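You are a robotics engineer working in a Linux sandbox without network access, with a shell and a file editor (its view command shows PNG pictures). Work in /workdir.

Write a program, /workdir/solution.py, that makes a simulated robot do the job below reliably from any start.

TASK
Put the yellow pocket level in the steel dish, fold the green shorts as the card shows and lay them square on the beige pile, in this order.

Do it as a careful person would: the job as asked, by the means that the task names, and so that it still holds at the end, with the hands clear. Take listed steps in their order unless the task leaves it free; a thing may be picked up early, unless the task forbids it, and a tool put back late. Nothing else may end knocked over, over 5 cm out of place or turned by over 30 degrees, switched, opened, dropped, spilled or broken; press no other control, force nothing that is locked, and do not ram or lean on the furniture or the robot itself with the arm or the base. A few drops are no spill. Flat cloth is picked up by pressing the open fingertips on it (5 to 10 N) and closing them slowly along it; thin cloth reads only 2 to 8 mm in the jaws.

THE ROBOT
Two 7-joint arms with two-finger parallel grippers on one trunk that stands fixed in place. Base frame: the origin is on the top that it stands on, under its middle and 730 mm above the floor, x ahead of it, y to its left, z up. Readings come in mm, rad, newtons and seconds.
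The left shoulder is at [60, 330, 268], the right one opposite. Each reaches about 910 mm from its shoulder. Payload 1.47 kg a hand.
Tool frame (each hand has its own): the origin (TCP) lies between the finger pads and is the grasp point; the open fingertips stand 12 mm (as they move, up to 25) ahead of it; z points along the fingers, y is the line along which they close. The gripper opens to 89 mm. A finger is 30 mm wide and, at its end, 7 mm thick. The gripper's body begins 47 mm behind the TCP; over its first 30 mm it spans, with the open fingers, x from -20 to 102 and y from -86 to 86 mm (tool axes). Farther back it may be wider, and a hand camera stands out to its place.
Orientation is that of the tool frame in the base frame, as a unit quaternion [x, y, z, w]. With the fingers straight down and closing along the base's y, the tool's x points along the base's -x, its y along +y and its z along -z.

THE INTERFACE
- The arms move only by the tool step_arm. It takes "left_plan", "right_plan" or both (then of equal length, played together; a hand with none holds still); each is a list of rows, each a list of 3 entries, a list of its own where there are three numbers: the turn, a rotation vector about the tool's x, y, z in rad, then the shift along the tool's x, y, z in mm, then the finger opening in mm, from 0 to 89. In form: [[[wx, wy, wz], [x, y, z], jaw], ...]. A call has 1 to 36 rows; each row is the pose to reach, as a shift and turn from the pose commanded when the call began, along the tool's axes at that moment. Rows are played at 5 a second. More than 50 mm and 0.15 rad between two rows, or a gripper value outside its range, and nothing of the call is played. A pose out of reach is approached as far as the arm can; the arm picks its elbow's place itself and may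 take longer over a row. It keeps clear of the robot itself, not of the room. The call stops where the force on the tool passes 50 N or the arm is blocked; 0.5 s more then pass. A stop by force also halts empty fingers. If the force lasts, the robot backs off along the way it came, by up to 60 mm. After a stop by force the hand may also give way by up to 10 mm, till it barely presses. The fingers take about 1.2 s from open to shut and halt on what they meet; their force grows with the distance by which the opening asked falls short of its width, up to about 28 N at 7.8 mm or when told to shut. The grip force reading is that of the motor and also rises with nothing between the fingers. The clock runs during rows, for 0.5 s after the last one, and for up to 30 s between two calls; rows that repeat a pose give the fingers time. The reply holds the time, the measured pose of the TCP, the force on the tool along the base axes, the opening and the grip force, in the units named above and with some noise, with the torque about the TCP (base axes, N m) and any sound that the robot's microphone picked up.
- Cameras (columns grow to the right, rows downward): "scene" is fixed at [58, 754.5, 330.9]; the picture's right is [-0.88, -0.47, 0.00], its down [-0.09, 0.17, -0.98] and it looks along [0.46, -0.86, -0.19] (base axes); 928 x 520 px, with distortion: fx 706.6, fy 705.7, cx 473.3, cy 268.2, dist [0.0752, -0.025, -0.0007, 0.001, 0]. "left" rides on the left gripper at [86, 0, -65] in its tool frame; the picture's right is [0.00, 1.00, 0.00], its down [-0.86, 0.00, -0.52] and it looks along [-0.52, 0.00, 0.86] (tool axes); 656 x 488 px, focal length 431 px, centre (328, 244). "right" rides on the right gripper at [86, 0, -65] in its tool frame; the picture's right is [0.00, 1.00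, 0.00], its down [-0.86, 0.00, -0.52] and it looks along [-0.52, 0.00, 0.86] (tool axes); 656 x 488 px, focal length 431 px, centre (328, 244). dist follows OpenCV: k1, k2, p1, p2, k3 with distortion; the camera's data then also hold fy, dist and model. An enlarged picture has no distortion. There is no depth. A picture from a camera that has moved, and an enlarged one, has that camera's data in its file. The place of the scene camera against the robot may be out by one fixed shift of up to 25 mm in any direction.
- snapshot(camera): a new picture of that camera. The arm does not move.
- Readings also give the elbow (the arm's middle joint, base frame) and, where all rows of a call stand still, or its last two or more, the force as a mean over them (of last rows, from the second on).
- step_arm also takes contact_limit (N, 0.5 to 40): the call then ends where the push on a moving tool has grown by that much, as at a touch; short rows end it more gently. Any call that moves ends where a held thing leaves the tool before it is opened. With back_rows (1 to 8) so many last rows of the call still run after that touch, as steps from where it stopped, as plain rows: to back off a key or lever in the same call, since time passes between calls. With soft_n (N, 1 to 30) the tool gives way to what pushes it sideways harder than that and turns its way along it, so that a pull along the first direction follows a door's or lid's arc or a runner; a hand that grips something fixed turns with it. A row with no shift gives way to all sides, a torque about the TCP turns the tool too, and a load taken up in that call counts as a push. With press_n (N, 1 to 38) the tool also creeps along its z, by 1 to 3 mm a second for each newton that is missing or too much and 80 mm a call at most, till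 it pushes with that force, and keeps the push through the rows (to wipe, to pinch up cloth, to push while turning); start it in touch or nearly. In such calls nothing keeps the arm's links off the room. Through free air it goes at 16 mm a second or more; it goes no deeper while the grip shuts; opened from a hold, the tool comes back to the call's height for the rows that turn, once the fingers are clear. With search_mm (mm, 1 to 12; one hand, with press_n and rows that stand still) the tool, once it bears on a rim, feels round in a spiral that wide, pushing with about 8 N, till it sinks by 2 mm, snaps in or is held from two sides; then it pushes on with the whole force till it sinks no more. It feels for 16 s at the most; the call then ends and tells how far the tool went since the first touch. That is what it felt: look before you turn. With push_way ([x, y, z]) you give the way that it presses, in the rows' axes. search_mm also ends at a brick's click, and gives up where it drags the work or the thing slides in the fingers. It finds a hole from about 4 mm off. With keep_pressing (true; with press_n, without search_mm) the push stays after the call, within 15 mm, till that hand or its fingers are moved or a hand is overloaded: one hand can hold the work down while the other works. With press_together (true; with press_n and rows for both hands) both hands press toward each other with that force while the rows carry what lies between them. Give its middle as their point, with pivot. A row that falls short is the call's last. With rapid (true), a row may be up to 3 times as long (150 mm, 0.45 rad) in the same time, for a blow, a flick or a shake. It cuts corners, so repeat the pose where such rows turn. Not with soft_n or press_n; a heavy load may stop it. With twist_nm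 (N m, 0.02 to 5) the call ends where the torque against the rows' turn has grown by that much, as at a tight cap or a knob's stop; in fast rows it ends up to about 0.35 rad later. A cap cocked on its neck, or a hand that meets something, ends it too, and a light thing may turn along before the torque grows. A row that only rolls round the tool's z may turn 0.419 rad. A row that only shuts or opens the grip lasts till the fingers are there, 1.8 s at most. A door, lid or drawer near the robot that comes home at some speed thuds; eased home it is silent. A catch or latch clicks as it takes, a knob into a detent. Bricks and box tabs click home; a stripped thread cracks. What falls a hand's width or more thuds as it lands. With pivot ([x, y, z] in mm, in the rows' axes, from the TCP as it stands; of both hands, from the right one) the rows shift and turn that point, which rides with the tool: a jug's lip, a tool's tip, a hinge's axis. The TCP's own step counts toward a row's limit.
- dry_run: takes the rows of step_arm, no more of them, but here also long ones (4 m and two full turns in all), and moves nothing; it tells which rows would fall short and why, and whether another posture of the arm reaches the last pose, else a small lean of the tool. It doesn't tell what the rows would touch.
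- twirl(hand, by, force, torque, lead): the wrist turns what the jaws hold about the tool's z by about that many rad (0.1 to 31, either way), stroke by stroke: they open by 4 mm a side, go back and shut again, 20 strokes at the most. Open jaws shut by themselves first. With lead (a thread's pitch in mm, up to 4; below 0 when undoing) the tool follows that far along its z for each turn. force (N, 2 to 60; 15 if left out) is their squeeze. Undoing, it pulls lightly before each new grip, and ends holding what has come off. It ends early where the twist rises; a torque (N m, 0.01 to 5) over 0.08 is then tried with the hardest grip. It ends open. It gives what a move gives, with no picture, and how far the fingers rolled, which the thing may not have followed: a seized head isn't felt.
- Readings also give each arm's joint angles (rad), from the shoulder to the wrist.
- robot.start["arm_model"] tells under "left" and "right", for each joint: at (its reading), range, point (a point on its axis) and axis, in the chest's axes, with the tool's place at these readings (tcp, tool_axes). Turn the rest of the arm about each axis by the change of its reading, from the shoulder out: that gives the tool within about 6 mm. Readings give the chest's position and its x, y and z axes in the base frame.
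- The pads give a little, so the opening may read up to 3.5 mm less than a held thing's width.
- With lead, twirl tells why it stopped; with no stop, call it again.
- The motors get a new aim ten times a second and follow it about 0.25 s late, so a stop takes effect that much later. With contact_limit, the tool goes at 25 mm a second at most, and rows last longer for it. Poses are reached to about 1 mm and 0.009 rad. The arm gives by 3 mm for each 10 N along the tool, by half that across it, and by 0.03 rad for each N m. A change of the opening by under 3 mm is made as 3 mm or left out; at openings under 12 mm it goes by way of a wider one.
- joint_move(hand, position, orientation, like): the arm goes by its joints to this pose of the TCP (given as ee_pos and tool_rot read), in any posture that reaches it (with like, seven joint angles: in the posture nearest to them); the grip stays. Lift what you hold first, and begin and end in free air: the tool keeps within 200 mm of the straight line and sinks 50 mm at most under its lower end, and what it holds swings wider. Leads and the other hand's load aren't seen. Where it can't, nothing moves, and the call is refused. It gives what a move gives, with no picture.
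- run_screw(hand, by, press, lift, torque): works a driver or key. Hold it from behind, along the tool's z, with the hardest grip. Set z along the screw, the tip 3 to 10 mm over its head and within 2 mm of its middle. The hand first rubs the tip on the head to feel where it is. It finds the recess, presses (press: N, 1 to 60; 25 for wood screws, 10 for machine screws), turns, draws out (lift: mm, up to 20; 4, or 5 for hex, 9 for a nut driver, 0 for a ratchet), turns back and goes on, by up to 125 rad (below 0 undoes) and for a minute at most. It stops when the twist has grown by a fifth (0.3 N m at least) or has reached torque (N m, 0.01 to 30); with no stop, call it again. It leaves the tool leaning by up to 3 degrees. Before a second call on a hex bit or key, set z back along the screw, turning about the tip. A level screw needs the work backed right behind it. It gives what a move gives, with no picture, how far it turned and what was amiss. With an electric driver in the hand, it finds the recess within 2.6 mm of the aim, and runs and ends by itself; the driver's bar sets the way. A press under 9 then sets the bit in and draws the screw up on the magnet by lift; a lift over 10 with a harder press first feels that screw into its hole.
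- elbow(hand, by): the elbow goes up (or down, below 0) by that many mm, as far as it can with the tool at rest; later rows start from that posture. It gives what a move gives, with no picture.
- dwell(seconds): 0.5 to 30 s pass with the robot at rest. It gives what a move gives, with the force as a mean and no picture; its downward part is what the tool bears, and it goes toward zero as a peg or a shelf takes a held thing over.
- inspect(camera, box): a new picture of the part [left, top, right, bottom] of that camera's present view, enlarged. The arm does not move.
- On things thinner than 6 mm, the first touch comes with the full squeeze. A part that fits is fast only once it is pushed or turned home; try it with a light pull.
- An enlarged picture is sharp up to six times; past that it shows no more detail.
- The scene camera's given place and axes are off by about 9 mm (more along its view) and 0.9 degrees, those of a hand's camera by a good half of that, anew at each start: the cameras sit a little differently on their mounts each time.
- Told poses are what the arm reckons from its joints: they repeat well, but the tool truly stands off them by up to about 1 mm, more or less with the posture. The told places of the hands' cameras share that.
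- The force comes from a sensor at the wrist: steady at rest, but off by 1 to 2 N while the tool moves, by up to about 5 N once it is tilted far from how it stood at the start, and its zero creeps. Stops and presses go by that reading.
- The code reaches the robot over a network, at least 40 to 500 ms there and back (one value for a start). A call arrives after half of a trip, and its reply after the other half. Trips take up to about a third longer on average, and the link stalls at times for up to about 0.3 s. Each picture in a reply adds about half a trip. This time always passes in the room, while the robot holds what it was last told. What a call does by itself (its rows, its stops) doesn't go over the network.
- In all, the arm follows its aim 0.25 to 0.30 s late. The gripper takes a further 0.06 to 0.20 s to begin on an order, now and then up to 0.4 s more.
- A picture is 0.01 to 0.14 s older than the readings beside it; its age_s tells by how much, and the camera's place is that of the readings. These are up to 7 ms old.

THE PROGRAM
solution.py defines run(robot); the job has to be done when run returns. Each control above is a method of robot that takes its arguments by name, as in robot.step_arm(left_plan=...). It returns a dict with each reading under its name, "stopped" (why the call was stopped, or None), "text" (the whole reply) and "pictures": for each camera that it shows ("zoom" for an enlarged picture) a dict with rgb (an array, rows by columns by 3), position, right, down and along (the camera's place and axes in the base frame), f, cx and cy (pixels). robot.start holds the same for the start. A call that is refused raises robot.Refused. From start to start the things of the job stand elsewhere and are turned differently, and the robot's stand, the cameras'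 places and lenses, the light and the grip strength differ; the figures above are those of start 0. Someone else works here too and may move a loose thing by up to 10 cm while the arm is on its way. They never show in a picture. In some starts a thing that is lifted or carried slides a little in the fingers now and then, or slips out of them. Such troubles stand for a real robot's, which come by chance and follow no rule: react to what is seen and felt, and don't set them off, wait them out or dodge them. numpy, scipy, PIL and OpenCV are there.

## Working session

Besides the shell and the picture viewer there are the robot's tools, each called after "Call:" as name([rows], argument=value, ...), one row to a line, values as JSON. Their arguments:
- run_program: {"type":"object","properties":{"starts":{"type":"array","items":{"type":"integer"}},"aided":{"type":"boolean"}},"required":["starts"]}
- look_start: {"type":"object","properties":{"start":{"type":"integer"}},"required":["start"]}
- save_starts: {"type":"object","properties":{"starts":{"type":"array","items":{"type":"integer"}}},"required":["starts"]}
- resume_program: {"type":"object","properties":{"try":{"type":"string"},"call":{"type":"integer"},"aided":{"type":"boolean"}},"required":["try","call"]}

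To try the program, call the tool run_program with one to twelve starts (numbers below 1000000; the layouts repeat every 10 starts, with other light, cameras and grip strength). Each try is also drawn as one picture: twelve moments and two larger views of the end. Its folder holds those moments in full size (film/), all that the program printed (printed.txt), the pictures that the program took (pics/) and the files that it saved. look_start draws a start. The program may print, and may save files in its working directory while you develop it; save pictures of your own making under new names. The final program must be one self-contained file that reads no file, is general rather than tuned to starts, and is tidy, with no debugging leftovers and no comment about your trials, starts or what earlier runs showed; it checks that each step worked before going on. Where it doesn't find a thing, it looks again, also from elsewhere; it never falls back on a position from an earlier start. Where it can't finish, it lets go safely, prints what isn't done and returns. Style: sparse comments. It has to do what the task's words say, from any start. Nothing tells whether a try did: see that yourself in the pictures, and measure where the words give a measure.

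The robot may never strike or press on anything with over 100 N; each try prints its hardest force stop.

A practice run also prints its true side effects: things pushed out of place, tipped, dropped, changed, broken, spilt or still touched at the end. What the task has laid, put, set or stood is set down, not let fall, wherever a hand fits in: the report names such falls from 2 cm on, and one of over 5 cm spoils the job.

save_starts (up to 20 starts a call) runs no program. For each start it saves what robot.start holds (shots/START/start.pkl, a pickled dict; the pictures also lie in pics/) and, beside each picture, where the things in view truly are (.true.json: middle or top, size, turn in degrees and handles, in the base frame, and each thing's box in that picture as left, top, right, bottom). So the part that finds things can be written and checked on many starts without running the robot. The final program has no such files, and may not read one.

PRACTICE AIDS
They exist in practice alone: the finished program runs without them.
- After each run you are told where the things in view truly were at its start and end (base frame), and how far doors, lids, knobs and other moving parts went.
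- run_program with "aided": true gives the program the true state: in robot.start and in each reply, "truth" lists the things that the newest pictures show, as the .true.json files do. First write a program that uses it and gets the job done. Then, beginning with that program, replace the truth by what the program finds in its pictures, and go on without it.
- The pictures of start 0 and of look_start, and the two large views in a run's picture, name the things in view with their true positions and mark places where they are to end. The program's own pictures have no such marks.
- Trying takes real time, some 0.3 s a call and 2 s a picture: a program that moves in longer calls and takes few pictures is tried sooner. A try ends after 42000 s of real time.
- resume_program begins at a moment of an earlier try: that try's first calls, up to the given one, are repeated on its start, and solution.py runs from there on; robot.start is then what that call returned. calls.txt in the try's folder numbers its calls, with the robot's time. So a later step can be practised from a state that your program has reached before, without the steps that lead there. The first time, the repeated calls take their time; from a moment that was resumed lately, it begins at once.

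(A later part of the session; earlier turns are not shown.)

```bash
cd /workdir/src; sed -n 316,352p f_job.py; cat c_cloth.py; cat e_site.py
```

```text
        if outline is None:
            raise Trouble("the shorts are not where they should be")
        return outline

    def whole_outline(self, xy, z=6, height=680):
        """Looks at the shorts till all of them are in view."""
        for spot in (xy, *(xy for _, xy in SURVEY + SEARCH)):
            for _ in range(3):
                outline = shorts_in(self.look_down(np.clip(spot, [170, -600], [420, 700]), None, height), z)
                outline = ghost_outline(self, outline)  #dev
                if outline is None:
                    break
                self.shorts_at = spot = middle(outline)
                if self.view.shows(outline, z).mean() > 0.97:
                    break
            if outline is not None:
                return outline
        raise Trouble("the shorts are not to be seen")

    # Spreading

    def corner_grips(self, hand, corner):
        """Grips on a corner, the handiest first."""
        point, ahead, behind = corner
        if abs(ahead @ behind) < 0.6:
            grips = [Grip(point + 22 * edge + 18 * side * perp(edge), angle(edge), 54) for edge, side in ((ahead, 1), (behind, -1))]
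        else:
            inward = unit(perp(ahead) - perp(behind) + ahead + behind)
            grips = [Grip(point + 27 * inward, angle(inward) + flip, 46) for flip in (0, 180)]
        return sorted(grips, key=lambda grip: abs(self.arms.chain[hand].spin(grip.point, grip.heading)))

    def closer_look(self, hand, corner):
        outline = shorts_in(self.arms.look(hand), 5, 2000)
        if GHOST: return corner  #dev
        seen = outline is not None and corner_near(outline, corner.point)
        if not seen and any(norm(corner.point - point) < 15 for point in self.missed):
            return corner

# The shorts' outline

Corner = namedtuple("Corner", "point ahead behind")  # with the ways of its two edges, counter-clockwise


def shorts_in(view, z=6, least=20000):
    outlines = view.outlines(view.green(), z)
    return outlines[0] if outlines and area(outlines[0]) > least else None


def bends(outline, k=12):
    a, b = outline - np.roll(outline, k, 0), np.roll(outline, -k, 0) - outline
    return np.degrees(np.arctan2(a[:, 0] * b[:, 1] - a[:, 1] * b[:, 0], (a * b).sum(1)))


def corner_at(outline, i):
    ahead, behind = (unit(np.diff(outline.take([i + 4 * s, i + 25 * s], 0, mode="wrap"), axis=0)[0]) for s in (1, -1))
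    return Corner(outline[i], ahead, behind)


def corner_near(outline, point, reach=25):
    near = norm(outline - point) < reach
    return corner_at(outline, int(np.argmax(np.where(near, bends(outline), -999)))) if near.any() else None


def outermost(outline, direction):
    return corner_near(outline, outline[np.argmax(outline @ way(direction))])


def sharp_bends(outline, least=38):
    bend = bends(outline)
    return np.flatnonzero((bend > least) & (bend >= np.max([np.roll(bend, k) for k in range(-10, 11)], axis=0)))


def bow(outline, i, j):
    """How far the outline between two of its points lies inside their chord."""
    part = outline.take(np.arange(i, i + (j - i) % len(outline) + 1), 0, mode="wrap")
    return (part - outline[i]) @ perp(unit(outline[j] - outline[i]))


def crotch(outline):
    """The way in which the gap between the legs opens, if one shows."""
    hull = np.sort(cv2.convexHull(np.float32(outline), returnPoints=False).ravel())
    i, j = max(zip(hull, np.roll(hull, -1)), key=lambda ends: bow(outline, *ends).max())
    return perp(unit(outline[i] - outline[j])) if bow(outline, i, j).max() > 85 else None


def find_waist(outline, direction):
    """The corners, counter-clockwise, of a waistband that lies open on one side of the outline."""
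    bend, n, legs, best = bends(outline), len(outline), crotch(outline), None
    shortest, longest = (295, 380) if legs is None else (275, 405)
    for i in sharp_bends(outline, 30):
        for j in sharp_bends(outline, 30):
            chord = outline[j] - outline[i]
            inward = perp(unit(chord))
            if not shortest < norm(chord) < longest or inward @ way(direction) > -0.7 or legs is not None and inward @ legs < 0.72:
                continue
            sag = np.abs(bow(outline, i, j)).max()
            seams = min(unit(outline[(i - 55) % n] - outline[i]) @ inward, unit(outline[(j + 55) % n] - outline[j]) @ inward)
            score = bend[i] + bend[j] - sag
            if sag < 42 and seams > 0.7 and (best is None or score > best[0]):
                best = score, (corner_at(outline, i), corner_at(outline, j))


def inside(outline, points):
    contour = np.float32(outline)
    return np.array([cv2.pointPolygonTest(contour, (float(x), float(y)), False) > 0 for x, y in points])


def inner_hems(view, body, seam=0.0):
    """The legs' inner hem corners, left then right, in a frame on the waistband that points away from the legs."""
    along, across = np.arange(-540.0, -340.0, 2.0), seam + np.arange(-130.0, 131.0, 2.0)
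    grid = body.out(np.dstack(np.meshgrid(along, across, indexing="ij")))
    cloth = cv2.medianBlur((view.from_above(view.green(), grid, 4) > 0.5).astype(np.uint8), 5) > 0
    ends = np.where(cloth.any(0), along[cloth.argmax(0)], 0)
    hem = max(np.percentile(ends[side], 20) for side in (across > seam + 40, across < seam - 40))
    bare = across[ends > hem + 34]
    runs = [run for run in np.split(bare, np.flatnonzero(np.diff(bare) > 3) + 1) if len(run)]
    gap = min(runs, key=lambda run: np.abs(run - seam).min()) if runs else [seam]
    strips = [(ends[np.abs(across - edge - side * 26) < 12], edge) for side, edge in ((1, gap[-1]), (-1, gap[0]))]
    if hem > -385 or not all(len(strip) and np.median(strip) < -385 for strip, _ in strips):
        return None
    return np.array([[np.median(strip), edge] for strip, edge in strips])


def folded_edge(outline, yaw):
    """A frame on the far end of the straight edge of shorts that lie leg on leg, pointing to the waist."""
    frame = Frame(middle(outline), yaw)
    for _ in range(4):
        local = frame.into(outline)
        top = np.percentile(local[:, 0], 94)
        stations = np.arange(top - 260, top - 40, 10)
        edge = [local[np.abs(local[:, 0] - s) < 5, 1].max(initial=-500) for s in stations]
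        slope, offset = np.polyfit(stations, edge, 1)
        frame = Frame(frame.out([top, offset + slope * top]), frame.yaw + np.degrees(np.arctan(slope)))
    return frame


def span_at(local, x):
    """The right and left ends of an outline's cross-section."""
    band = local[np.abs(local[:, 0] - x) < 8, 1]
    return (band.min(), band.max()) if len(band) else (0.0, 0.0)


def untidiness(outline, pile):
    """By about how many mm an outline misses that of a pair folded neatly on the pile; below 0 if it doesn't."""
    local = pile.into(outline)
    proud = np.array([FOLDED_BOX[0] - local.min(0), local.max(0) - FOLDED_BOX[1]])
    frame, miss = fitted(FOLDED, outline, pile)
    log("   proud", proud.ravel(), "size", proud.sum(0), "turn %.1f miss %.1f" % (wrap(frame.yaw - pile.yaw), miss))  #dev
    return max(proud.max() - 16, -proud.min() - 22, (np.abs(proud.sum(0)) - [20, 17]).max(), 3 * (abs(wrap(frame.yaw - pile.yaw)) - 7), 3 * (miss - 9))


# Room to work

# In a frame of its own: the hands' stations as (x, y, z, heading), the table that the cloth sweeps, and the next grips.
Lay = namedtuple("Lay", "stations cloth then")


def both(x, span, z):
    return {"left": (x, span / 2, z, -90), "right": (x, -span / 2, z, 90)}


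def trail_lay(hand):
    s = SIDE[hand]
    stations = [{hand: (0, s * y, z, -s * 90)} for y, z in ((-280, 625), (60, 510), (330, 300))]
    return Lay(stations, [(-50, -s * 200), (50, -s * 200), (110, s * 150), (0, s * 300), (-110, s * 150)],
               {**stations[-1], OTHER[hand]: (0, -s * 90, 30, s * 90)})


def diagonal_lay(hand, span=480):
    s = SIDE[hand]
    stations = [both(-295, span, 520), both(-385, min(span, 450), 500), both(-55, span, 260), both(0, span, 75)]
    return Lay(stations, [(20, s * 260), (-370, s * 190), (-260, -s * 30), (-120, -s * 240), (20, -s * 260)],
               {**stations[-1], hand: (-300, s * 150, 30, 0)})


def hem_lay(span=480):
    stations = [both(260, span, 540), both(450, span, 490), both(230, span, 380), both(115, min(span, 400), 235), both(80, min(span, 350), 90)]
    return Lay(stations, [(470, 190), (250, 240), (60, 200), (60, -200), (250, -240), (470, -190)], both(425, 310, 30))


def waist_lay(span=315):
    stations = [both(-250, span, 560), both(-460, span, 505), both(-445, span, 478), both(0, span, 34)]
    return Lay(stations, [(30, 178), (-200, 240), (-410, 245), (-435, 0), (-410, -245), (-200, -240), (30, -178)],
               {"left": (-415, -25, 30, 0), "right": (-8, 0, 30, 180)})


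def loose_lay(hands):
    stations = [{hand: (x, SIDE[hand] * 130 * (len(hands) - 1), z, -SIDE[hand] * 90) for hand in hands} for x, z in ((-300, 420), (-100, 80))]
    return Lay(stations, waist_lay().cloth, {})


def centre_lay(span=430):
    """Skims the table at first, which draws the lower leg out."""
    low = V.get("low", 285)
    stations = [{"left": (-span / 2, y, z, 0), "right": (span / 2, y, z - drop, 180)}
                for y, z, drop in ((-150, 380, 60), (-350, 335, 72), (-345, low, 72), (-250, low - 65, 58), (0, 36, 0))]
    return Lay(stations, [(-240, 20), (-220, -350), (40, -350), (250, -280), (250, 20)],
               {"left": (-4, -6, 30, 90), "right": (-18, -190, 30, 90)})


def on_fold(right, x, z):
    """The hands' places on the second fold, with the right one at `right` from the left one."""
    return {hand: (*(FOLD_GRIP + [x, 0] + offset), PILE_TOP + z, 90) for hand, offset in zip(HANDS, (0, right))}


def half_lay(right):
    """Ends with the shorts on the outline FOLDED."""
    stations = [on_fold(right, x, z) for x, z in ((190, 315), (256, 288), (250, 243), (25, 66), (0, HOLD))]
    return Lay(stations, [*FOLDED, (280, -190), (280, 0)], {})


def over(value, limit, scale):
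    return (np.maximum(value - limit, 0) / scale) ** 2


def off_wall(x, heading):
    """How far the body and camera of an upright hand stay from the back wall."""
    ahead, aside = np.cos(np.radians(heading)), np.abs(np.sin(np.radians(heading)))
    return BACK_WALL - x - np.maximum(115 * ahead + 35 * aside, 30 * np.abs(ahead) + 88 * aside)


def filled(polygon, step=60):
    hull = cv2.convexHull(np.float32(polygon))[:, 0]
    grid = grid_about(middle(hull), 420, step).reshape(-1, 2)
    return np.vstack([hull, resampled(hull, step), grid[inside(hull, grid)]])


def turned(vectors, yaws):
    c, s = np.cos(np.radians(yaws)), np.sin(np.radians(yaws))
    return np.stack([c * vectors[..., 0] - s * vectors[..., 1], s * vectors[..., 0] + c * vectors[..., 1]], -1)


def placed(origins, yaws, local):
    """Local points in each of many frames."""
    return origins[:, None] + turned(np.atleast_2d(local), yaws[:, None])


def trailing(grips, yaws, pulls, lengths):
    """The grips and directions that the folded shorts go through in a straight pull that ends at these."""
    off = np.tan(np.radians(yaws + DRAG_WAY - pulls) / 2)
    return [(grips - s[:, None] * way(pulls).T, pulls - DRAG_WAY + 2 * np.degrees(np.arctan(off * np.exp(s / DRAG_LENGTH))))
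            for s in np.linspace(lengths, 0, 4)]


def ranked(origins, yaws, cost, count=6):
    """The numbers of the cheapest frames that differ from each other."""
    for _ in range(count):
        best = np.argmin(cost)
        log("   place", origins[best], "%.0f" % yaws[best], "cost %.1f" % cost.min())  #dev
        yield best
        cost = np.where((norm(origins - origins[best]) < 35) & (np.abs(yaws - yaws[best]) < 12), np.inf, cost)


class Site:
    """What stands on the table, and what it costs to bring cloth or hands near it."""

    def __init__(self, chain, card, dish, pile):
        self.chain, self.card, self.dish, self.pile = chain, card, dish, pile

    def off_pile(self, points):
        low, high = FOLDED.min(0), FOLDED.max(0)
        return Frame(self.pile.out((low + high) / 2), self.pile.yaw).beyond(points, high - low)

    def floor(self, xy):
        return PILE_TOP if self.off_pile(xy) < 30 else LEVEL[2] + 5 if self.dish.beyond(xy, DISH) < 35 else 0.0

    def clear(self, xy):
        """Whether a hand can go down there."""
        return (xy[0] < WORK_DEPTH + 45 and self.card.beyond(xy, CARD) > 35 and self.dish.beyond(xy, DISH) > 25 and norm(xy) > 115
                and all(norm(xy - chain.shoulder[:2]) > 125 for chain in self.chain.values()))

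    def hindrance(self, points, mind_pile=True):
        cost = over(-self.card.beyond(points, CARD), -15, 8) + over(points[..., 0], WORK_DEPTH + 70, 10)
        cost += over(-self.dish.beyond(points, DISH), -15, 25) + mind_pile * over(-self.off_pile(points), 0, 50)
        cost += over(-points[..., 1], max(370, 70 - self.dish.origin[1]), 25)
        for post in (np.zeros(2), *(chain.shoulder[:2] for chain in self.chain.values())):
            cost += over(-norm(points - post), -70, 20) + over(-norm(points - post), -150, 120)
        return cost.max(-1) + 3 * cost.mean(-1)

    def effort(self, origins, yaws, station, tight=False):
        aloof, apart, tilt, care = (168, 0, 36, 0.08) if tight else (235, 175, 18, 1)
        places = {hand: placed(origins, yaws, entry)[:, 0] for hand, entry in station.items()}
        cost = np.zeros(len(origins))
        for hand, (_, _, z, heading) in station.items():
            chain, xy = self.chain[hand], places[hand]
            out = xy - chain.shoulder[:2]
            reach = norm(out) + 1e-6
            p = np.c_[xy, np.full(len(xy), z)]
            upright = chain.excess(p, DOWN)
            lean = np.sign(upright) * np.radians(tilt + z / 25)
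            leaning = chain.excess(p, np.c_[out * (np.sin(lean) / reach)[:, None], -np.cos(lean)])
            cost += care * over(np.abs(upright), 0, 25 + z / 5)
            cost += over(leaning * np.sign(upright), 0, 6)
            cost += over(xy[:, 0], WORK_DEPTH, 5) + over(-off_wall(xy[:, 0], yaws + heading), -20, 4)
            cost += over(-xy[:, 0], -60, 6) + over(-reach, -140, 6)
            cost += over(-norm(xy), -130, 6) + over(-norm(xy - self.chain[OTHER[hand]].shoulder[:2]), -aloof, 10)
            cost += over(np.abs(yaws + heading - chain.bearing(xy)), 160, 2)
            if z < CARD_TOP:
                cost += over(-self.card.beyond(xy, CARD), -75, 6)
            if z < 40:
                cost += over(-self.dish.beyond(xy, DISH), -70, 8) + over(-self.off_pile(xy), -45, 15)
            for other, room in ((self.chain[OTHER[hand]].shoulder[:2], 120), (places.get(OTHER[hand]), apart)):
                if other is not None:
                    other = other - chain.shoulder[:2]
                    nearest = np.clip((other * out).sum(1) / reach ** 2, 0, 1)[:, None] * out
                    cost += over(-norm(other - nearest), -room, 6)
        return cost

    def strain(self, hand, xy, heading=None):
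        """The effort of one grip on the table."""
        heading = self.chain[hand].bearing(xy) if heading is None else heading
        return self.effort(xy[None], np.zeros(1), {hand: (0, 0, 50, heading)})[0]

    def cost(self, lay, origins, yaws):
        return (sum(self.effort(origins, yaws, station) for station in (*lay.stations, lay.then))
                + self.hindrance(placed(origins, yaws, filled(lay.cloth))))

    def places(self, lay):
        """Frames in which a lay has room, the best first."""
        x, y, yaws = np.mgrid[20:WORK_DEPTH + 1:15, -480:400:15, -48:49:8].reshape(3, -1)
        origins = np.c_[x, y]
        keep = np.argsort(sum(self.effort(origins, yaws, station) for station in (lay.then, lay.stations[1], lay.stations[-1])))[:5000]
        origins, yaws = origins[keep], yaws[keep]
        return (Frame(origins[i], yaws[i]) for i in ranked(origins, yaws, self.cost(lay, origins, yaws) + (yaws / 40) ** 2))

    def tracks(self, lay):
        """Ways from where the last fold can be laid down to the top of the pile, the best first.

        Each is two lists of frames: both hands draw the shorts through the first, the left hand alone through the second.
        """
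        rng, count = np.random.default_rng(0), 25000
        askew, pushed = rng.normal(0, 1.5, count), rng.uniform(3, 28, count) * (rng.random(count) < 0.4)
        lengths = 260 * rng.random((2, count)) ** 1.5 * (rng.random((2, count)) < 0.6)
        pulls = self.pile.yaw + rng.uniform(60, 170, (2, count))
        alone = trailing(np.tile(self.pile.out(FOLD_GRIP), (count, 1)), self.pile.yaw + askew, pulls[1], lengths[1])
        free = trailing(*alone[0], pulls[0], lengths[0])
        leads = np.linspace(LAY_LAG - pushed, np.where(pushed > 0, PUSH_LAG, LAY_LAG), len(free))
        together = [(grips, yaws + lead) for (grips, yaws), lead in zip(free + free[-1:], [*leads, LAY_LAG])]
        together, alone = ([(grips - turned(FOLD_GRIP, yaws), yaws) for grips, yaws in part] for part in (together, alone))
        cost = sum(self.effort(*together[0], station, True) for station in lay.stations)
        cost += sum(self.effort(*state, lay.stations[-1], True) for state in together[2:]) / 2
        cost += np.max([self.hindrance(placed(*state, filled(lay.cloth)), False) for state in (*together[:2], *alone[:2])], axis=0)
        cost += sum(over(np.abs(pull - part[0][1] - DRAG_WAY), 35, 8) for pull, part in zip(pulls, (together, alone)))
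        cost += (askew / 1.5) ** 2 + (pushed / 12) ** 2 + 1.5 * (pushed > 0) + (lengths[0] + 1.5 * lengths[1]) / 60 + (lengths[1] > 0)
        for i in ranked(*together[0], cost):
            log("   track askew %.1f pushed %.0f" % (askew[i], pushed[i]), "lengths", lengths[:, i], "pulls", pulls[:, i] - self.pile.yaw)  #dev
            yield [[Frame(origins[i], yaws[i]) for origins, yaws in part] for part in (together, alone)]
```

```bash
cd /workdir/src; cat d_arms.py; cat z_dev.py; cat variants.py; cat ../build.py 2>/dev/null || cat build.py
```

```text
# The arms

class Chain:
    """One arm's joints and reach."""

    def __init__(self, start, hand):
        model, chest = start["arm_model"][hand], np.array(start["chest position"], float)
        self.side, self.home, self.range = SIDE[hand], np.array(model["at"]), np.array(model["range"])
        self.points = np.array(model["point"]) + chest
        self.axes = np.array([unit(axis) for axis in model["axis"]])
        self.tcp, self.R = np.array(model["tcp"]) + chest, Rot.from_matrix(np.array(model["tool_axes"]).T).as_matrix()
        self.shoulder = self.points[0]

    def forward(self, q):
        R, t = np.eye(3), np.zeros(3)
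        for joint, point in zip(Rot.from_rotvec(self.axes * (q - self.home)[:, None]).as_matrix(), self.points):
            t = t + R @ (point - joint @ point)
            R = R @ joint
        return R @ self.tcp + t, R @ self.R

    def bearing(self, p):
        d = np.asarray(p)[..., :2] - self.shoulder[:2]
        return np.degrees(np.arctan2(d[..., 1], d[..., 0]))

    def spin(self, p, heading):
        """About what the last joint reads."""
        return wrap(heading - self.bearing(p))

    def posture(self, p, R):
        """Joint angles with the elbow up."""
        wrist = p - WRIST * R[:, 2]
        rest = self.side * np.radians([-self.bearing(wrist), 0, 0, 0, 0, 0, self.spin(wrist, split(R)[0])]) + [0, -0.2, 0, 1.7, 0, 1.3, 0]
        low, high = self.range[:, 0] + 0.06, self.range[:, 1] - 0.06
        rest = np.clip(rest, low + 0.01, high - 0.01)

        def miss(q):
            tcp, axes = self.forward(q)
            return np.r_[tcp - p, 300 * Rot.from_matrix(axes.T @ R).as_rotvec(), (q - rest) * [0.5, 0.02, 60, 0.02, 0.1, 0.02, 0.05]]

        return least_squares(miss, rest, bounds=(low, high), max_nfev=60).x

    def excess(self, p, pointing):
        """By how much the wrist would be too far from the shoulder or, below 0, too near to it."""
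        d = p - WRIST * pointing - self.shoulder
        along = (d * pointing).sum(-1, keepdims=True)
        far = np.hypot(along[..., 0], norm(d - along * pointing) - WRIST_OFFSET) - WRIST_RANGE[1]
        near = norm(d[..., :2]) - WRIST_OFFSET * np.abs(pointing[..., 2]) - WRIST_RANGE[0] + np.maximum(0, 0.15 * d[..., 2])
        return np.where(far > 0, far, np.minimum(near, 0))

    def leaning(self, p, R):
        """The orientation nearest to R with which the arm reaches p."""
        sign, out = np.sign(self.excess(p, R[:, 2])), p[:2] - self.shoulder[:2]
        if sign == 0:
            return R
        low, high = 0.0, 62.0
        for _ in range(8):
            mid = (low + high) / 2
            low, high = (mid, high) if sign * self.excess(p, swung(R, out, sign * mid)[:, 2]) > 0 else (low, mid)
        return swung(R, out, sign * high)


def aimed(eye, heading):
    """The tool pose that puts its camera at `eye`, looking straight down."""
    R = tool(heading) @ turn("y", CAMERA_TILT)
    return eye - R @ CAMERA_AT, R


def parking(hand):
    return np.array([300, SIDE[hand] * 440, 400]), tool(0), OPEN


class Arms:
    """Moves in the base frame. A goal maps hands to (position, orientation, jaw); None or nothing keeps what is."""

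    def __init__(self, robot):
        self.robot, self.last = robot, robot.start
        self.chain = {hand: Chain(robot.start, hand) for hand in HANDS}
        self.jaw = {hand: min(self.gap(hand), OPEN) for hand in HANDS}
        self.told = {hand: self.measured(hand) for hand in HANDS}
        self.wanted = {hand: self.told[hand][1] for hand in HANDS}
        self.camera_shift = {hand: np.zeros(2) for hand in HANDS}
        self.tints = {hand: [] for hand in HANDS}

    def measured(self, hand):
        return np.array(self.last[hand + "_ee_pos"], float), Rot.from_quat(self.last[hand + "_tool_rot"]).as_matrix()

    def pos(self, hand):
        return self.told[hand][0].copy()

    def gap(self, hand):
        return float(self.last[hand + "_finger_gap"])

    def force(self, hand):
        return np.array(self.last[hand + "_force"], float)

    def holds(self, hand):
        return self.jaw[hand] == 0 and self.gap(hand) > 1.5

    def look(self, hand):
        """Wide views teach the camera's colour cast, which a close one may not show."""
        view = View(self.robot.snapshot(camera=hand)["pictures"][hand], self.camera_shift[hand], self.tints[hand])
        if view.pos[2] > 400:
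            self.tints[hand].append(view.tint)
        return view

    def plans(self, poses):
        plans = {}
        for hand, rows in poses.items():
            (p0, R0), last, plan = self.told[hand], np.zeros(3), []
            for p, R, jaw in rows:
                short = Rot.from_matrix(R0.T @ R).as_rotvec()
                last = min((short, short - 2 * np.pi * unit(short)), key=lambda by: norm(by - last))
                plan.append([last.tolist(), (R0.T @ (p - p0)).tolist(), float(jaw)])
            plans[hand + "_plan"] = plan
        return plans

    def play(self, poses, **options):
        """Plays rows of (position, orientation, jaw) and tells whether they were all reached."""
        while any(poses.values()):
            count = min(next((i for i, row in enumerate(rows[:36]) if i and Rot.from_matrix(self.told[hand][1].T @ row[1]).magnitude() > 2.7), 36)
                        for hand, rows in poses.items())
            part, poses = {hand: rows[:count] for hand, rows in poses.items()}, {hand: rows[count:] for hand, rows in poses.items()}
            self.last = self.robot.step_arm(**self.plans(part), **options)
            reached = not self.last["stopped"] and "out of reach" not in self.last["text"]
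            if not reached: log("   !!", self.last["stopped"], *[l for l in self.last["text"].split("\n") if "reach" in l][:3])  #dev
            for hand, rows in part.items():
                p, R, self.jaw[hand] = rows[-1]
                self.told[hand] = (p, R) if reached and "press_n" not in options else self.measured(hand)
            if not reached:
                return False
        return True

    def leg(self, hand, start, end, count):
        """Rows between two poses, turning the way round that the last joint allows."""
        chain, rows = self.chain[hand], []
        ends = []
        for p, R, jaw in (start, end):
            heading, swing = split(R)
            wrist = p - WRIST * R[:, 2]
            ends.append(np.r_[p, chain.bearing(wrist) + chain.spin(wrist, heading), swing, jaw])
        for v in np.linspace(*ends, count + 1):
            rows.append((v[:3], chain.leaning(v[:3], Rot.from_rotvec(v[4:7]).as_matrix() @ tool(v[3])), v[7]))
        return rows

    def route(self, goals, step, most_turn):
        """The rows that lead through the goals, and the orientations asked for at the end."""
        hands = sorted({hand for goal in goals for hand in goal})
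        asked = {hand: (self.pos(hand), self.wanted[hand], self.jaw[hand]) for hand in hands}
        now, poses = {}, {hand: [] for hand in hands}
        for hand, (p, R, jaw) in asked.items():
            astray = Rot.from_matrix(self.told[hand][1].T @ self.chain[hand].leaning(p, R)).magnitude() > 0.012
            now[hand] = (p, self.told[hand][1] if astray else R, jaw)
        for goal in goals:
            asked = {hand: [old if new is None else np.array(new, float) for old, new in zip(asked[hand], (*goal.get(hand, ()), None, None, None))]
                     for hand in hands}
            asked = {h: (np.array([*v[0][:2], max(v[0][2], -99 if most_turn == 0.5 else ghost_floor(self, h))]), *v[1:]) for h, v in asked.items()}  #dev
            count = max(1, int(np.ceil(max(norm(asked[hand][0] - now[hand][0]) for hand in hands) / step)))
            for _ in range(12):
                legs = {hand: self.leg(hand, now[hand], asked[hand], count) for hand in hands}
                worst = max(Rot.from_matrix(a[1].T @ b[1]).magnitude() for rows in legs.values() for a, b in zip(rows, rows[1:]))
                if worst <= most_turn:
                    break
                count = min(int(np.ceil(count * worst / most_turn)), 100)
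            for hand in hands:
                poses[hand] += legs[hand][1:]
            now = asked
        return poses, {hand: asked[hand][1] for hand in hands}

    def go(self, *goals, step=48.0, hold=0, **options):
        poses, asked = self.route(goals, step, 0.38 if options.get("rapid") else 0.135)
        self.wanted.update(asked)
        return self.play({hand: rows + rows[-1:] * hold for hand, rows in poses.items()}, **options)

    def take_stock(self, hands):
        """After a press the hands are not quite where they were told to be; this is for when they are in free air again."""
        for hand in hands:
            self.told[hand] = self.measured(hand)[0], self.told[hand][1]

    def lower(self, hand, z, limit):
        """Goes down to a height, or till a touch is felt twice at the same place."""
        free = self.force(hand)[2]
        for _ in range(5):
            before = self.pos(hand)[2]
            if self.go({hand: (at(self.pos(hand), z),)}, contact_limit=limit):
                return
            if not self.last["stopped"]:
                break
            if before - self.pos(hand)[2] < 3:
                return
        # Close to its own shoulder the arm only gets down in plain rows.
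        while self.pos(hand)[2] > z + 1 and self.force(hand)[2] < free + limit / 2:
            if not self.go({hand: (at(self.pos(hand), max(z, self.pos(hand)[2] - 6)),)}, hold=1):
                return

    def reaches(self, *goals):
        poses = self.route(goals, 130, 0.5)[0]
        try:
            text = self.robot.dry_run(**self.plans({hand: rows[:36] for hand, rows in poses.items()}))["text"]
        except self.robot.Refused:
            return True
        if "short" in text: log("   ??", text.replace("\n", " / ")[:330])  #dev
        return "short" not in text

    def ready_for(self, *goals):
        """Whether the hands can go on through the goals, if need be after a change of posture."""
        if self.reaches(*goals):
            return True
        for hand in goals[0]:
            self.jump(hand, self.pos(hand), self.wanted[hand])
        return self.reaches(*goals)

    def swing(self, hand, p, R):
        """Goes by the joints and tells whether the arm has ended in its usual posture."""
        lean = self.chain[hand].leaning(p, R)
        usual = self.chain[hand].posture(p, lean)
        self.last = self.robot.joint_move(hand=hand, position=p.tolist(), orientation=Rot.from_matrix(lean).as_quat().tolist(), like=usual.tolist())
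        self.told[hand], self.wanted[hand] = self.measured(hand), R
        if np.abs(usual - self.last[hand + "_joint angles"])[:5].max() > 0.5: log("   !! posture", hand, np.degrees(usual).round(), np.degrees(self.last[hand + "_joint angles"]).round())  #dev
        return np.abs(usual - self.last[hand + "_joint angles"])[:5].max() < 1.0

    def jump(self, hand, p, R):
        with suppress(self.robot.Refused):
            if not self.swing(hand, p, R):
                self.swing(hand, *parking(hand)[:2])
                self.swing(hand, p, R)
        if norm(self.pos(hand) - p) >= 10: log("   !! refused jump", hand, p)  #dev
        return norm(self.pos(hand) - p) < 10

    def away(self, hand, p, R, distance, by):
        return norm(self.pos(hand) - p) > distance or Rot.from_matrix(self.wanted[hand].T @ R).magnitude() > by

    def travel(self, goal):
        """Takes empty hands to their goals; long ways lead over a safe height and end in a fresh posture."""
        far = [hand for hand, (p, R, _) in goal.items() if self.away(hand, p, R, 130, 0.6)]
        heights = {hand: SAFE if hand in far else p[2] for hand, (p, _, _) in goal.items()}
        rise = {hand: (at(self.pos(hand), z), None, goal[hand][2]) for hand, z in heights.items() if self.pos(hand)[2] < min(z, SAFE) - 20}
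        if rise:
            self.go(rise, step=100, hold=1, rapid=True)
        across = {hand: (at(goal[hand][0], max(goal[hand][0][2], SAFE)), goal[hand][1]) for hand in far}
        for _ in range(2):
            across = {hand: pose for hand, pose in across.items() if self.pos(hand)[2] < 110 or not self.jump(hand, *pose)}
        if across and not self.go(across):
            raise Trouble("a hand can't get to its place")
        rest = {hand: (p, R, jaw) for hand, (p, R, jaw) in goal.items() if self.away(hand, p, R, 4, 0.02) or jaw != self.jaw[hand]}
        if rest and not self.go(rest, step=100, hold=1, rapid=True):
            raise Trouble("a hand can't get to its place")
        log("   q", *[(h[0], np.degrees(self.last[h + "_joint angles"]).round().astype(int).tolist()) for h in goal if abs(self.pos(h)[2] - 400) > 2])  #dev


# ---- development overlay
import time, builtins, traceback
np.set_printoptions(precision=1, suppress=True, linewidth=220)
GHOST = False
LIMIT = 9000
FORCE = True
V = {}
T0 = time.time()
_log = open("log.txt", "w")
STATE = {"n": 0, "ghost": None, "truth": None, "slid": False}

def log(*a):
    builtins.print(*a, file=_log, flush=True)

def fs(f):
    return "None" if f is None else "(%.0f,%.0f,%.1f)" % (*f.origin, f.yaw)

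def note(job, tag):
    A = job.arms
    log("  ", tag, "t=%.1f real=%.0f" % (A.last["time_s"], time.time() - T0), *["| %s %s g%.1f F%s" % (h[0], A.measured(h)[0].round().astype(int).tolist(), A.gap(h), A.force(h).round(1).tolist()) for h in HANDS if A.jaw[h] < 88 or tag == "touch" and A.pos(h)[2] < 100])

def tr(job, *names):
    for t in STATE["truth"] or []:
        if any(n in t["name"] for n in names):
            log("      T", t["name"][:12], *["%s=%s" % (k, str(t[k]).replace(".0", "").replace(" ", "")) for k in ("centre", "top", "yaw", "own_corners", "top_z", "lies_open") if k in t])

class Spy:
    def __init__(self, robot): self._r = robot
    def __getattr__(self, k): return getattr(self._r, k)
    def snapshot(self, **kw):
        r = self._r.snapshot(**kw)
        STATE["truth"] = r.get("truth")
        return r

def keep(job, tag, outline, *marks, z=6):
    STATE["n"] += 1
    v = job.view
    c = v.on_level(np.array([v.c]), z)[0]
    half, mm = (260, 0.8) if tag == "F" else (360, 1.1)
    s = np.arange(half, -half, -mm)
    U, W = np.meshgrid(s, s, indexing="ij")
    px = v.pixel(np.dstack([c[0] + U, c[1] + W, np.full_like(U, z)])).astype(np.float32)
    im = cv2.remap(v.rgb, px[..., 0], px[..., 1], cv2.INTER_LINEAR)[:, :, ::-1].copy()
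    for m, col in zip(marks, ((255, 80, 0), (0, 0, 255))):
        cv2.polylines(im, [((half - (m - c))[:, ::-1] / mm).round().astype(np.int32)], True, col, 1)
    cv2.imwrite("k%02d%s.png" % (STATE["n"], tag), im)
    log("== k%02d%s t=%.1f real=%.0f area %.0f" % (STATE["n"], tag, job.arms.last["time_s"], time.time() - T0, area(outline)))
    tr(job, "green", "beige")
    if time.time() - T0 > LIMIT and tag in "AHBC" or FORCE and STATE.get("F") and tag == "H":
        raise Enough()
    if tag == "F": STATE["F"] = True

class Enough(BaseException):
    pass

def again(job):
    log("PASSED")
    if FORCE: raise Trouble("once more")

def troubled(job):
    if GHOST and STATE.get("tried"): raise Enough()
    STATE["tried"] = True

def glance(job):
    if not GHOST:
        STATE["truth"] = job.arms.robot.snapshot(camera="scene").get("truth"); tr(job, "green")

def pressing(press):
    return {} if GHOST else {"press_n": press}

def ghost_floor(arms, hand):
    return 125 if GHOST and STATE.get("cloth") else -99

def ghost(job, kind, frame, side=1):
    if not GHOST: return
    P = {"T": [(0, -side * 130), (90, side * 30), (90, side * 300), (-90, side * 300), (-90, side * 30)],
         "B": [(20, side * 260), (-150, side * 240), (-320, side * 158), (-230, -side * 30), (-100, -side * 60), (-100, -side * 240), (20, -side * 260)],
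         "H": [(445, 175), (220, 235), (0, 180), (0, -180), (220, -235), (445, -175)],
         "C": [(25, 178), (-200, 240), (-410, 245), (-435, 35), (-230, 0), (-435, -35), (-410, -245), (-200, -240), (25, -178)],
         "D": [(-240, 20), (-250, -250), (0, -232), (250, -160), (250, 20)], "F": FOLDED}[kind]
    P = resampled(frame.out(np.array(P, float)))
    STATE["ghost"] = P if area(P) > 0 else P[::-1]

def ghost_outline(job, outline):
    STATE["cloth"] = True
    return STATE["ghost"] if GHOST and STATE["ghost"] is not None else outline

def ghost_hems(hems, after=False):
    return np.array([[-455., 8 if after else 35], [-450, -8 if after else -35]]) if GHOST else hems

def setup(robot):
    V.update(variant(robot))
    log("variant", V)
    if GHOST:
        Arms.holds = lambda self, hand: self.jaw[hand] == 0
    inner = Job.fold
    def fold(self):
        try: return inner(self)
        except (Trouble, robot.Refused) as e: log("END", e); raise
        except Enough: log("END enough"); raise Trouble("enough")
        except Exception: log(traceback.format_exc()); raise
    Job.fold = fold

VARIANT = {(68.4, -730.6, 309.9, 457.9, -69.0, 235.1): {'jaw': 86}, (385.2, -69.9, 310.6, 388.3, 251.7, 299.6): {'jaw': 76}, (392.4, -244.9, 335.7, 430.3, 169.8, 287.0): {'jaw': 86}, (371.9, -122.4, 351.0, 412.6, 209.7, 272.1): {'jaw': 76}, (467.6, -167.4, 271.7, 354.7, 165.6, 322.0): {'jaw': 86}, (436.4, -153.4, 287.1, 436.0, 154.7, 269.2): {'jaw': 86}, (356.6, -161.8, 320.1, 362.8, 147.1, 337.4): {'jaw': 76}, (418.1, -198.2, 259.9, 440.6, 141.5, 296.1): {'jaw': 76}, (369.5, -342.8, 329.9, 388.6, 46.5, 299.2): {'jaw': 76}, (393.5, -243.3, 287.1, 369.4, 129.9, 303.4): {'jaw': 86}, (358.8, -156.5, 347.1, 344.8, 185.3, 347.2): {'jaw': 76}, (354.7, -165.5, 326.7, 360.5, 153.3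, 321.8): {'jaw': 86}}
def variant(robot):
    p = np.r_[robot.start['right_ee_pos'], robot.start['left_ee_pos']]
    k = min(VARIANT, key=lambda k: np.linalg.norm(p - k))
    return VARIANT[k] if np.linalg.norm(p - k) < 3 else {}
import sys,re,ast
parts=['a_geo','b_see','c_cloth','d_arms','e_site','f_job']
s=''.join(open(f'/workdir/src/{p}.py').read() for p in parts)
mode=sys.argv[1]
if mode=='final':
    s=''.join(l for l in s.splitlines(True) if not l.rstrip().endswith('#dev'))
    s=re.sub(r'V\.get\("\w+", ([^()]*)\)',r'\1',s).replace('**pressing(press)','press_n=press')
    assert not re.search(r'\bV\.get|GHOST|pressing\(|\blog\(',s.replace('np.log(','')), re.findall(r'.*(?:V\.get|GHOST|pressing\(|[^.]\blog\().*',s)
else:
    s+=open('/workdir/src/z_dev.py').read()+open('/workdir/src/variants.py').read()
    if mode=='ghost': s=s.replace('\nGHOST = False','\nGHOST = True')
ast.parse(s)
open('/workdir/solution.py','w').write(s); print('ok',len(s.splitlines()))
```

```bash
cd /workdir/src; cat a_geo.py b_see.py; cat ../tmp/t8.py; cat ../tmp/v32.py; cat ../tmp/plan3.py
```

```text
"""Puts the pocket level in the dish, then spreads and folds the shorts and lays them on the pile.

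Lengths are in mm and angles in degrees, in the robot's base frame.
"""
from collections import namedtuple
from contextlib import suppress

import cv2
import numpy as np
from scipy.optimize import least_squares
from scipy.spatial import cKDTree
from scipy.spatial.transform import Rotation as Rot

HANDS = ("left", "right")
OTHER = {"left": "right", "right": "left"}
SIDE = {"left": 1.0, "right": -1.0}
CAMERA_AT = np.array([86.0, 0.0, -65.0])
CAMERA_TILT = 31.15
WRIST, WRIST_OFFSET, WRIST_RANGE = 247.0, 76.0, (142.0, 638.0)
DOWN = np.array([0.0, 0.0, -1.0])
OPEN = 89.0
SAFE = 300.0
WORK_DEPTH, BACK_WALL = 590.0, 700.0
PATIENCE = 1300.0  # seconds after which the shorts are not taken up anew

LEVEL = np.array([80.0, 18.0, 31.0])
DISH = np.array([130.0, 100.0, 20.0])
CARD = np.array([160.0, 420.0])
CARD_LEAN, CARD_TOP = 0.62, 260.0
PILE_TOP = 32.0
HOLD = 48.0
# Outline of a folded pair from the corner where its two folds meet: x toward the waistband, y to the left.
FOLDED = np.array([[0, 0], [-12, -265], [15, -281], [45, -290], [160, -306], [180, -300], [193, -286], [193, -210],
                   [212, -201], [248, -200], [264, -188], [266, 0]], float)
FOLDED_BOX = np.array([[-7.0, -306.0], [266.0, 4.0]])
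# Where the left hand holds the folded shorts, the way of a pull that doesn't turn them, and how soon they fall in behind any other.
FOLD_GRIP = np.array([40.0, -32.0])
DRAG_WAY, DRAG_LENGTH = 129.0, 190.0
# By how much the folded shorts lag behind the hands when laid down, and when the right hand pushes them round.
LAY_LAG, PUSH_LAG = 3.0, 17.0


class Trouble(Exception):
    """A step did not come out as it should; the job can be taken up again."""


# Geometry

def wrap(deg):
    return (deg + 180.0) % 360.0 - 180.0


def norm(v):
    return np.linalg.norm(v, axis=-1)


def unit(v):
    v = np.asarray(v, float)
    return v / (norm(v) + 1e-12)


def perp(v):
    return np.array([-v[1], v[0]])


def angle(v):
    return float(np.degrees(np.arctan2(v[1], v[0])))


def way(deg):
    return np.array([np.cos(np.radians(deg)), np.sin(np.radians(deg))])


def at(xy, z):
    return np.array([xy[0], xy[1], z], float)


def turn(axis, deg):
    return Rot.from_euler(axis, deg, degrees=True).as_matrix()


def tool(heading):
    """Fingers straight down, with the camera on the `heading` side."""
    return turn("z", heading) @ np.diag([1.0, -1.0, -1.0])


def swung(R, toward, deg):
    """R with the fingertips swung toward a level direction."""
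    return Rot.from_rotvec(np.radians(deg) * at(-perp(unit(toward)), 0)).as_matrix() @ R


def split(R):
    """The heading of a tool orientation and the rotation vector that swings it from straight down."""
    swing = Rot.align_vectors([R[:, 2]], [DOWN])[0]
    return angle(swing.inv().apply(R[:, 0])), swing.as_rotvec()


class Frame:
    """A place and a direction on the table."""

    def __init__(self, origin, yaw):
        self.origin, self.yaw = np.array(origin[:2], float), float(yaw)
        self.axes = np.array([way(yaw), way(yaw + 90)])

    def out(self, local):
        return self.origin + np.asarray(local, float) @ self.axes

    def into(self, points):
        return (np.asarray(points, float) - self.origin) @ self.axes.T

    def beyond(self, points, size):
        """Signed distance of points from a box of that size centred here."""
        q = np.abs(self.into(points)) - np.asarray(size)[:2] / 2
        return norm(np.maximum(q, 0)) + np.minimum(q.max(-1), 0)


def resampled(polygon, step=2.0):
    ring = np.vstack([polygon, polygon[:1]])
    s = np.r_[0, np.cumsum(norm(np.diff(ring, axis=0)))]
    t = np.arange(0, s[-1], step)
    return np.stack([np.interp(t, s, ring[:, k]) for k in (0, 1)], 1)


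def area(polygon):
    return cv2.contourArea(np.float32(polygon), True)


def middle(polygon):
    m = cv2.moments(np.float32(polygon))
    return np.array([m["m10"], m["m01"]]) / m["m00"]


def fitted(shape, outline, guess):
    """The frame near `guess` in which a shape lies best on an outline, and the typical distance left."""
    tree, points = cKDTree(outline), resampled(shape, 6.0)

    def miss(p):
        return tree.query(Frame(p[:2], p[2]).out(points))[0]

    fit = least_squares(miss, [*guess.origin, guess.yaw], loss="soft_l1", f_scale=3.0, x_scale=[1, 1, 0.3], max_nfev=60)
    return Frame(fit.x[:2], fit.x[2]), float(np.mean(fit.fun))


# Pictures

class View:
    """A hand camera's picture, with its colours taken relative to the bare table."""

    def __init__(self, picture, shift=(0, 0), tints=()):
        self.rgb = np.asarray(picture["rgb"])
        self.R = np.array([picture["right"], picture["down"], picture["along"]], float)
        self.pos = picture["position"] + np.asarray(shift) @ self.R[:2]
        self.f = float(picture["f"])
        self.c = np.array([picture["cx"], picture["cy"]], float) - 0.5
        im = cv2.GaussianBlur(self.rgb.astype(np.float32), (0, 0), 1.0) + 6
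        red, blue, light = np.log(im[..., 0] / im[..., 1]), np.log(im[..., 2] / im[..., 1]), im.mean(-1)
        plain = (np.abs(red) < 0.25) & (np.abs(blue) < 0.25) & (light < 250)
        if plain.sum() < 500:
            plain[:] = True
        plain &= light >= np.percentile(light[plain], 60)
        self.tint = np.median(red[plain]), np.median(blue[plain])
        tint = np.median([*tints, self.tint], axis=0)
        self.red, self.blue = red - tint[0], blue - tint[1]
        self.light = light / np.median(light[plain])

    def green(self):
        shade = np.clip(-self.blue - 0.4, 0, 1)
        return ((-self.red - 0.4 * self.blue > 0.1) & (self.red < 0.06 * shade - 0.005) & (self.blue < -0.09)
                & (self.light > 0.2 + 0.12 * self.blue))

    def beige(self):
        return (self.red > 0.03) & (self.blue < -0.1) & (self.blue > -0.75) & (self.light > 0.25)

    def yellow(self):
        return (self.blue < -0.75) & (self.light > 0.3) & ((self.red > 0.03) | (self.light > 0.45))

    def pixel(self, points):
        q = (np.asarray(points, float) - self.pos) @ self.R.T
        return q[..., :2] / np.maximum(q[..., 2:], 1e-3) * self.f + self.c

    def shows(self, points, z, margin=4):
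        px = self.pixel(np.c_[points, np.full(len(points), z)])
        return (px > margin).all(1) & (px < np.array(self.rgb.shape[1::-1]) - 1 - margin).all(1)

    def ray(self, px):
        d = (np.asarray(px, float) - self.c) / self.f
        return np.concatenate([d, np.ones_like(d[..., :1])], -1) @ self.R

    def on_level(self, px, z):
        d = self.ray(px)
        return (self.pos + d * (z - self.pos[2]) / np.minimum(d[..., 2:], -0.1))[..., :2]

    def from_above(self, image, grid, z):
        px = self.pixel(np.dstack([grid, np.full(grid.shape[:2], z)])).astype(np.float32)
        return cv2.remap(image.astype(np.float32), px[..., 0], px[..., 1], cv2.INTER_LINEAR, borderMode=cv2.BORDER_REPLICATE)

    def outlines(self, mask, z):
        """Counter-clockwise outlines of a mask's patches as they lie at height z, the largest first."""
        mask = cv2.morphologyEx(mask.astype(np.uint8), cv2.MORPH_OPEN, np.ones((3, 3)))
        mask = cv2.morphologyEx(mask, cv2.MORPH_CLOSE, np.ones((5, 5)))
        found = []
        for contour in cv2.findContours(mask, cv2.RETR_EXTERNAL, cv2.CHAIN_APPROX_NONE)[0]:
            if cv2.contourArea(contour) > 60:
                outline = resampled(self.on_level(contour[:, 0], z))
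                found.append(outline if area(outline) > 0 else outline[::-1])
        return sorted(found, key=area, reverse=True)


def grid_about(centre, half, step):
    s = np.arange(-half, half + step / 2, step)
    return np.asarray(centre[:2]) + np.dstack(np.meshgrid(s, s))


def find_level(view):
    strong = view.yellow()
    if strong.sum() < 60:
        return None
    lit = view.light > 0.55 * np.percentile(view.light[strong], 90)
    glossy = (view.red > 0.05) & (view.blue < -0.3)
    for mask in ((strong | glossy) & lit, strong & lit):
        labels = cv2.connectedComponents(cv2.morphologyEx(mask.astype(np.uint8), cv2.MORPH_CLOSE, np.ones((7, 7))))[1]
        seeded = np.flatnonzero(np.bincount(labels[strong & lit & (view.red < 0.22)]) > 40)
        for outline in view.outlines(np.isin(labels, seeded[seeded > 0]), LEVEL[2] * 0.6):
            centre, size, yaw = cv2.minAreaRect(np.float32(outline))
            if 62 < max(size) < 118 and 11 < min(size) < 52 and centre[0] > -50 and view.shows(outline, LEVEL[2] * 0.6).all():
                return Frame(centre, yaw if size[0] > size[1] else yaw + 90)
    return None


def find_dish(view, centre, half):
    """The rectangle of the dish's size whose four sides stand out most from a plain surround."""
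    step = 2.0
    grid = grid_about(centre, half + 100, step)
    grey = cv2.GaussianBlur(view.from_above(np.log(view.light), grid, DISH[2]), (0, 0), 0.8)
    slope = np.dstack([cv2.Sobel(grey, cv2.CV_32F, 1, 0), cv2.Sobel(grey, cv2.CV_32F, 0, 1)]) / 8
    slope *= view.shows(grid.reshape(-1, 2), DISH[2]).reshape(grey.shape + (1,))
    tinted = view.from_above(view.green() | view.beige(), grid, DISH[2])
    around = grid_about((0, 0), 100, step)

    def mean_over(image, where):
        return cv2.matchTemplate(np.float32(image), np.float32(where / where.sum()), cv2.TM_CCORR)

    best = 0.0, None
    for yaw in range(0, 180, 5):
        frame = Frame((0, 0), yaw)
        local, off = frame.into(around), frame.beyond(around, DISH)
        sides = []
        for k in (0, 1):
            across = np.minimum(np.abs(slope @ frame.axes[k]), 0.2)
            for sign in (1, -1):
                side = (np.abs(sign * local[..., k] - DISH[k] / 2 + 1) < 4) & (np.abs(local[..., 1 - k]) < DISH[1 - k] / 2 - 12)
                sides.append(mean_over(across, side))
        score = np.prod(np.maximum(sides, 1e-4), axis=0) ** 0.25
        score -= mean_over(np.minimum(norm(slope), 0.2), (off > 14) & (off < 26)) + 0.1 * mean_over(tinted, off < 0)
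        r, c = np.unravel_index(np.argmax(score), score.shape)
        if score[r, c] > best[0]:
            best = score[r, c], Frame(grid[r + len(around) // 2, c + len(around) // 2], yaw)
    log("   dish score %.3f" % best[0])  #dev
    return best[1] if best[0] > 0.07 and norm(best[1].origin) > 110 else None


def find_pile(view):
    for outline in view.outlines(view.beige(), PILE_TOP)[:3]:
        if not 45000 < area(outline) < 90000:
            continue
        guesses = [Frame(middle(outline) - Frame((0, 0), yaw).out(middle(FOLDED)), yaw) for yaw in range(0, 360, 45)]
        frame, miss = min((fitted(FOLDED, outline, guess) for guess in guesses), key=lambda fit: fit[1])
        log("   pile miss %.1f" % miss)  #dev
        if miss < 9:
            return Frame(frame.origin, wrap(frame.yaw))
    return None


def find_card(views):
    """The footprint of the leaning card, from its lines of print."""
    rays = []
    for view in views:
        light = view.rgb.astype(np.float32).mean(-1) + 6
        paper = cv2.morphologyEx(light, cv2.MORPH_CLOSE, np.ones((1, 9)))
        tinted = cv2.dilate((view.blue < -0.2).astype(np.uint8), np.ones((9, 9))) > 0
        white, depth = (paper * view.light > 0.4 * light) & ~tinted, 1 - light / paper
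        ink = white & (depth > max(0.1, 6 * np.median(depth[white]) if white.any() else 0))
        dense = cv2.blur(ink.astype(np.float32), (31, 25)) > 0.08
        count, labels = cv2.connectedComponents(dense.astype(np.uint8))
        for label in range(1, count):
            px = np.argwhere(ink & (labels == label))[:, ::-1]
            if len(px) > 600 and np.ptp(view.on_level(px, 0), axis=0).max() > 210 and view.on_level(px, 0)[:, 0].min() > 300:
                rays.append((view, px))
    if not rays:
        return None
    view, px = max(rays, key=lambda found: len(found[1]))
    low = view.on_level(px, 15)
    rays = [(view, px) for view, px in rays if abs(np.median(view.on_level(px, 15)[:, 1]) - np.median(low[:, 1])) < 0.7 * CARD[1]]
    yaw = max(np.arange(-30, 30, 0.5), key=lambda a: (np.histogram(low @ way(a), np.arange(0, 1200, 3))[0] ** 2).sum())
    front = np.percentile(low @ way(yaw), 1) - 15
    normal, along = at(way(yaw), -CARD_LEAN), []
    for view, px in rays:
        d = view.ray(px)
        along.append((view.pos + d * ((front - view.pos @ normal) / (d @ normal))[:, None])[:, :2] @ way(yaw + 90))
    right = min(np.percentile(a, 0.5) for a in along) - 25
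    return Frame(Frame((0, 0), yaw).out(np.array([front, right]) + CARD / 2), yaw)

exec(open('/workdir/tmp/p.py').read())
out=[]
for f in sorted(glob.glob('/workdir/runs/03[1-9]_start*/k*[ABHC].png')+glob.glob('/workdir/runs/041_start*/k*[ABHC].png')):
    if '/037_' in f: continue
    im=cv2.imread(f); m=im.shape[0]
    v=View(dict(rgb=im[:,:,::-1],right=[0,-1,0],down=[-1,0,0],along=[0,0,-1],position=np.array([0,0,1100.]),f=1000,cx=m/2,cy=m/2))
    o=shorts_in(v,0)
    if o is None: continue
    w=next(filter(None,(find_waist(o,d) for d in ((180,) if f[-5]=='B' else (0,-35,35,180)))),None)
    if w and (area(o)<128000 or crotch(o) is None) or not w and f[-5]=='H':
        if w: cv2.line(im,*[tuple(v.pixel([*c.point,0]).round().astype(int).tolist()) for c in w],(0,0,255),4)
        cv2.putText(im,f[14:-4].replace('_start',' ')+' %.0f %s'%(area(o)/1000,'' if crotch(o) is None else 'X'),(5,40),0,1.3,(0,0,255),3); out.append((not w,area(o),cv2.resize(im,(230,230))))
out=[o[2] for o in sorted(out,key=lambda o:o[:2])]
print(len(out))
while len(out)%8: out.append(out[0]*0)
cv2.imwrite('/workdir/tmp/a.png',np.vstack([np.hstack(out[i:i+8]) for i in range(0,len(out),8)]))
v=load('/workdir/runs/041_start214/pics/187_right.png'); print([(round(area(o)),middle(o)) for o in v.outlines(v.green(),5)], v.light[150:180,280:340].mean(), v.blue[150:180,280:340].mean(), v.red[150:180,280:340].mean())
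import sys; sys.path.insert(0,'/workdir/dev'); from mkvar import make
make({200:dict(jaw=86),201:dict(jaw=76),202:dict(jaw=86),203:dict(jaw=76),204:dict(jaw=86),205:dict(jaw=86),
206:dict(jaw=76),207:dict(jaw=76),208:dict(jaw=76),209:dict(jaw=86),214:dict(jaw=76),216:dict(jaw=86)})
exec(open('/workdir/tmp/plan.py').read().split('rows=[]')[0])
ims=[]
for var in eval(sys.argv[2]):
  V.clear(); V.update(var); print(V)
  for k in [int(a) for a in sys.argv[1]]:
    site=Site(chain,*[Frame(*f) for f in sites[k]]); t0=time.time(); print('L',k,end='')
    right=np.array([-13,-190.]); lay=half_lay(right)
    out=[]; log=lambda *a: out.extend(a)
    a,b=next(site.tracks(lay)); f=a[0]; tr=a+b
    im=base(site,k); draw(im,f,lay)
    cv2.polylines(im,[px(np.array([t.out(FOLD_GRIP) for t in tr]))],False,(255,0,255),1)
    cv2.polylines(im,[px(np.array([t.out(FOLD_GRIP+right) for t in a]))],False,(0,0,0),1)
    cv2.polylines(im,[px(b[0].out(FOLDED))],True,(200,200,0),1)
    lean=[np.degrees(norm(split(chain['right'].leaning(at(g.out(s['right'][:2]),s['right'][2]),tool(90)))[1])) for g,s in [(f,s) for s in lay.stations[1:3]]+[(a[-2],lay.stations[-1])]]
    print(*out[1:],'yaws',np.round([f.yaw,a[-2].yaw,b[0].yaw,site.pile.yaw]),'lean',np.round(lean),'%.1fs'%(time.time()-t0))
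    ims.append(im)
while len(ims)%5: ims.append(ims[0]*0)
cv2.imwrite('/workdir/tmp/a.png',np.vstack([np.hstack(ims[i:i+5]) for i in range(0,len(ims),5)]))
```

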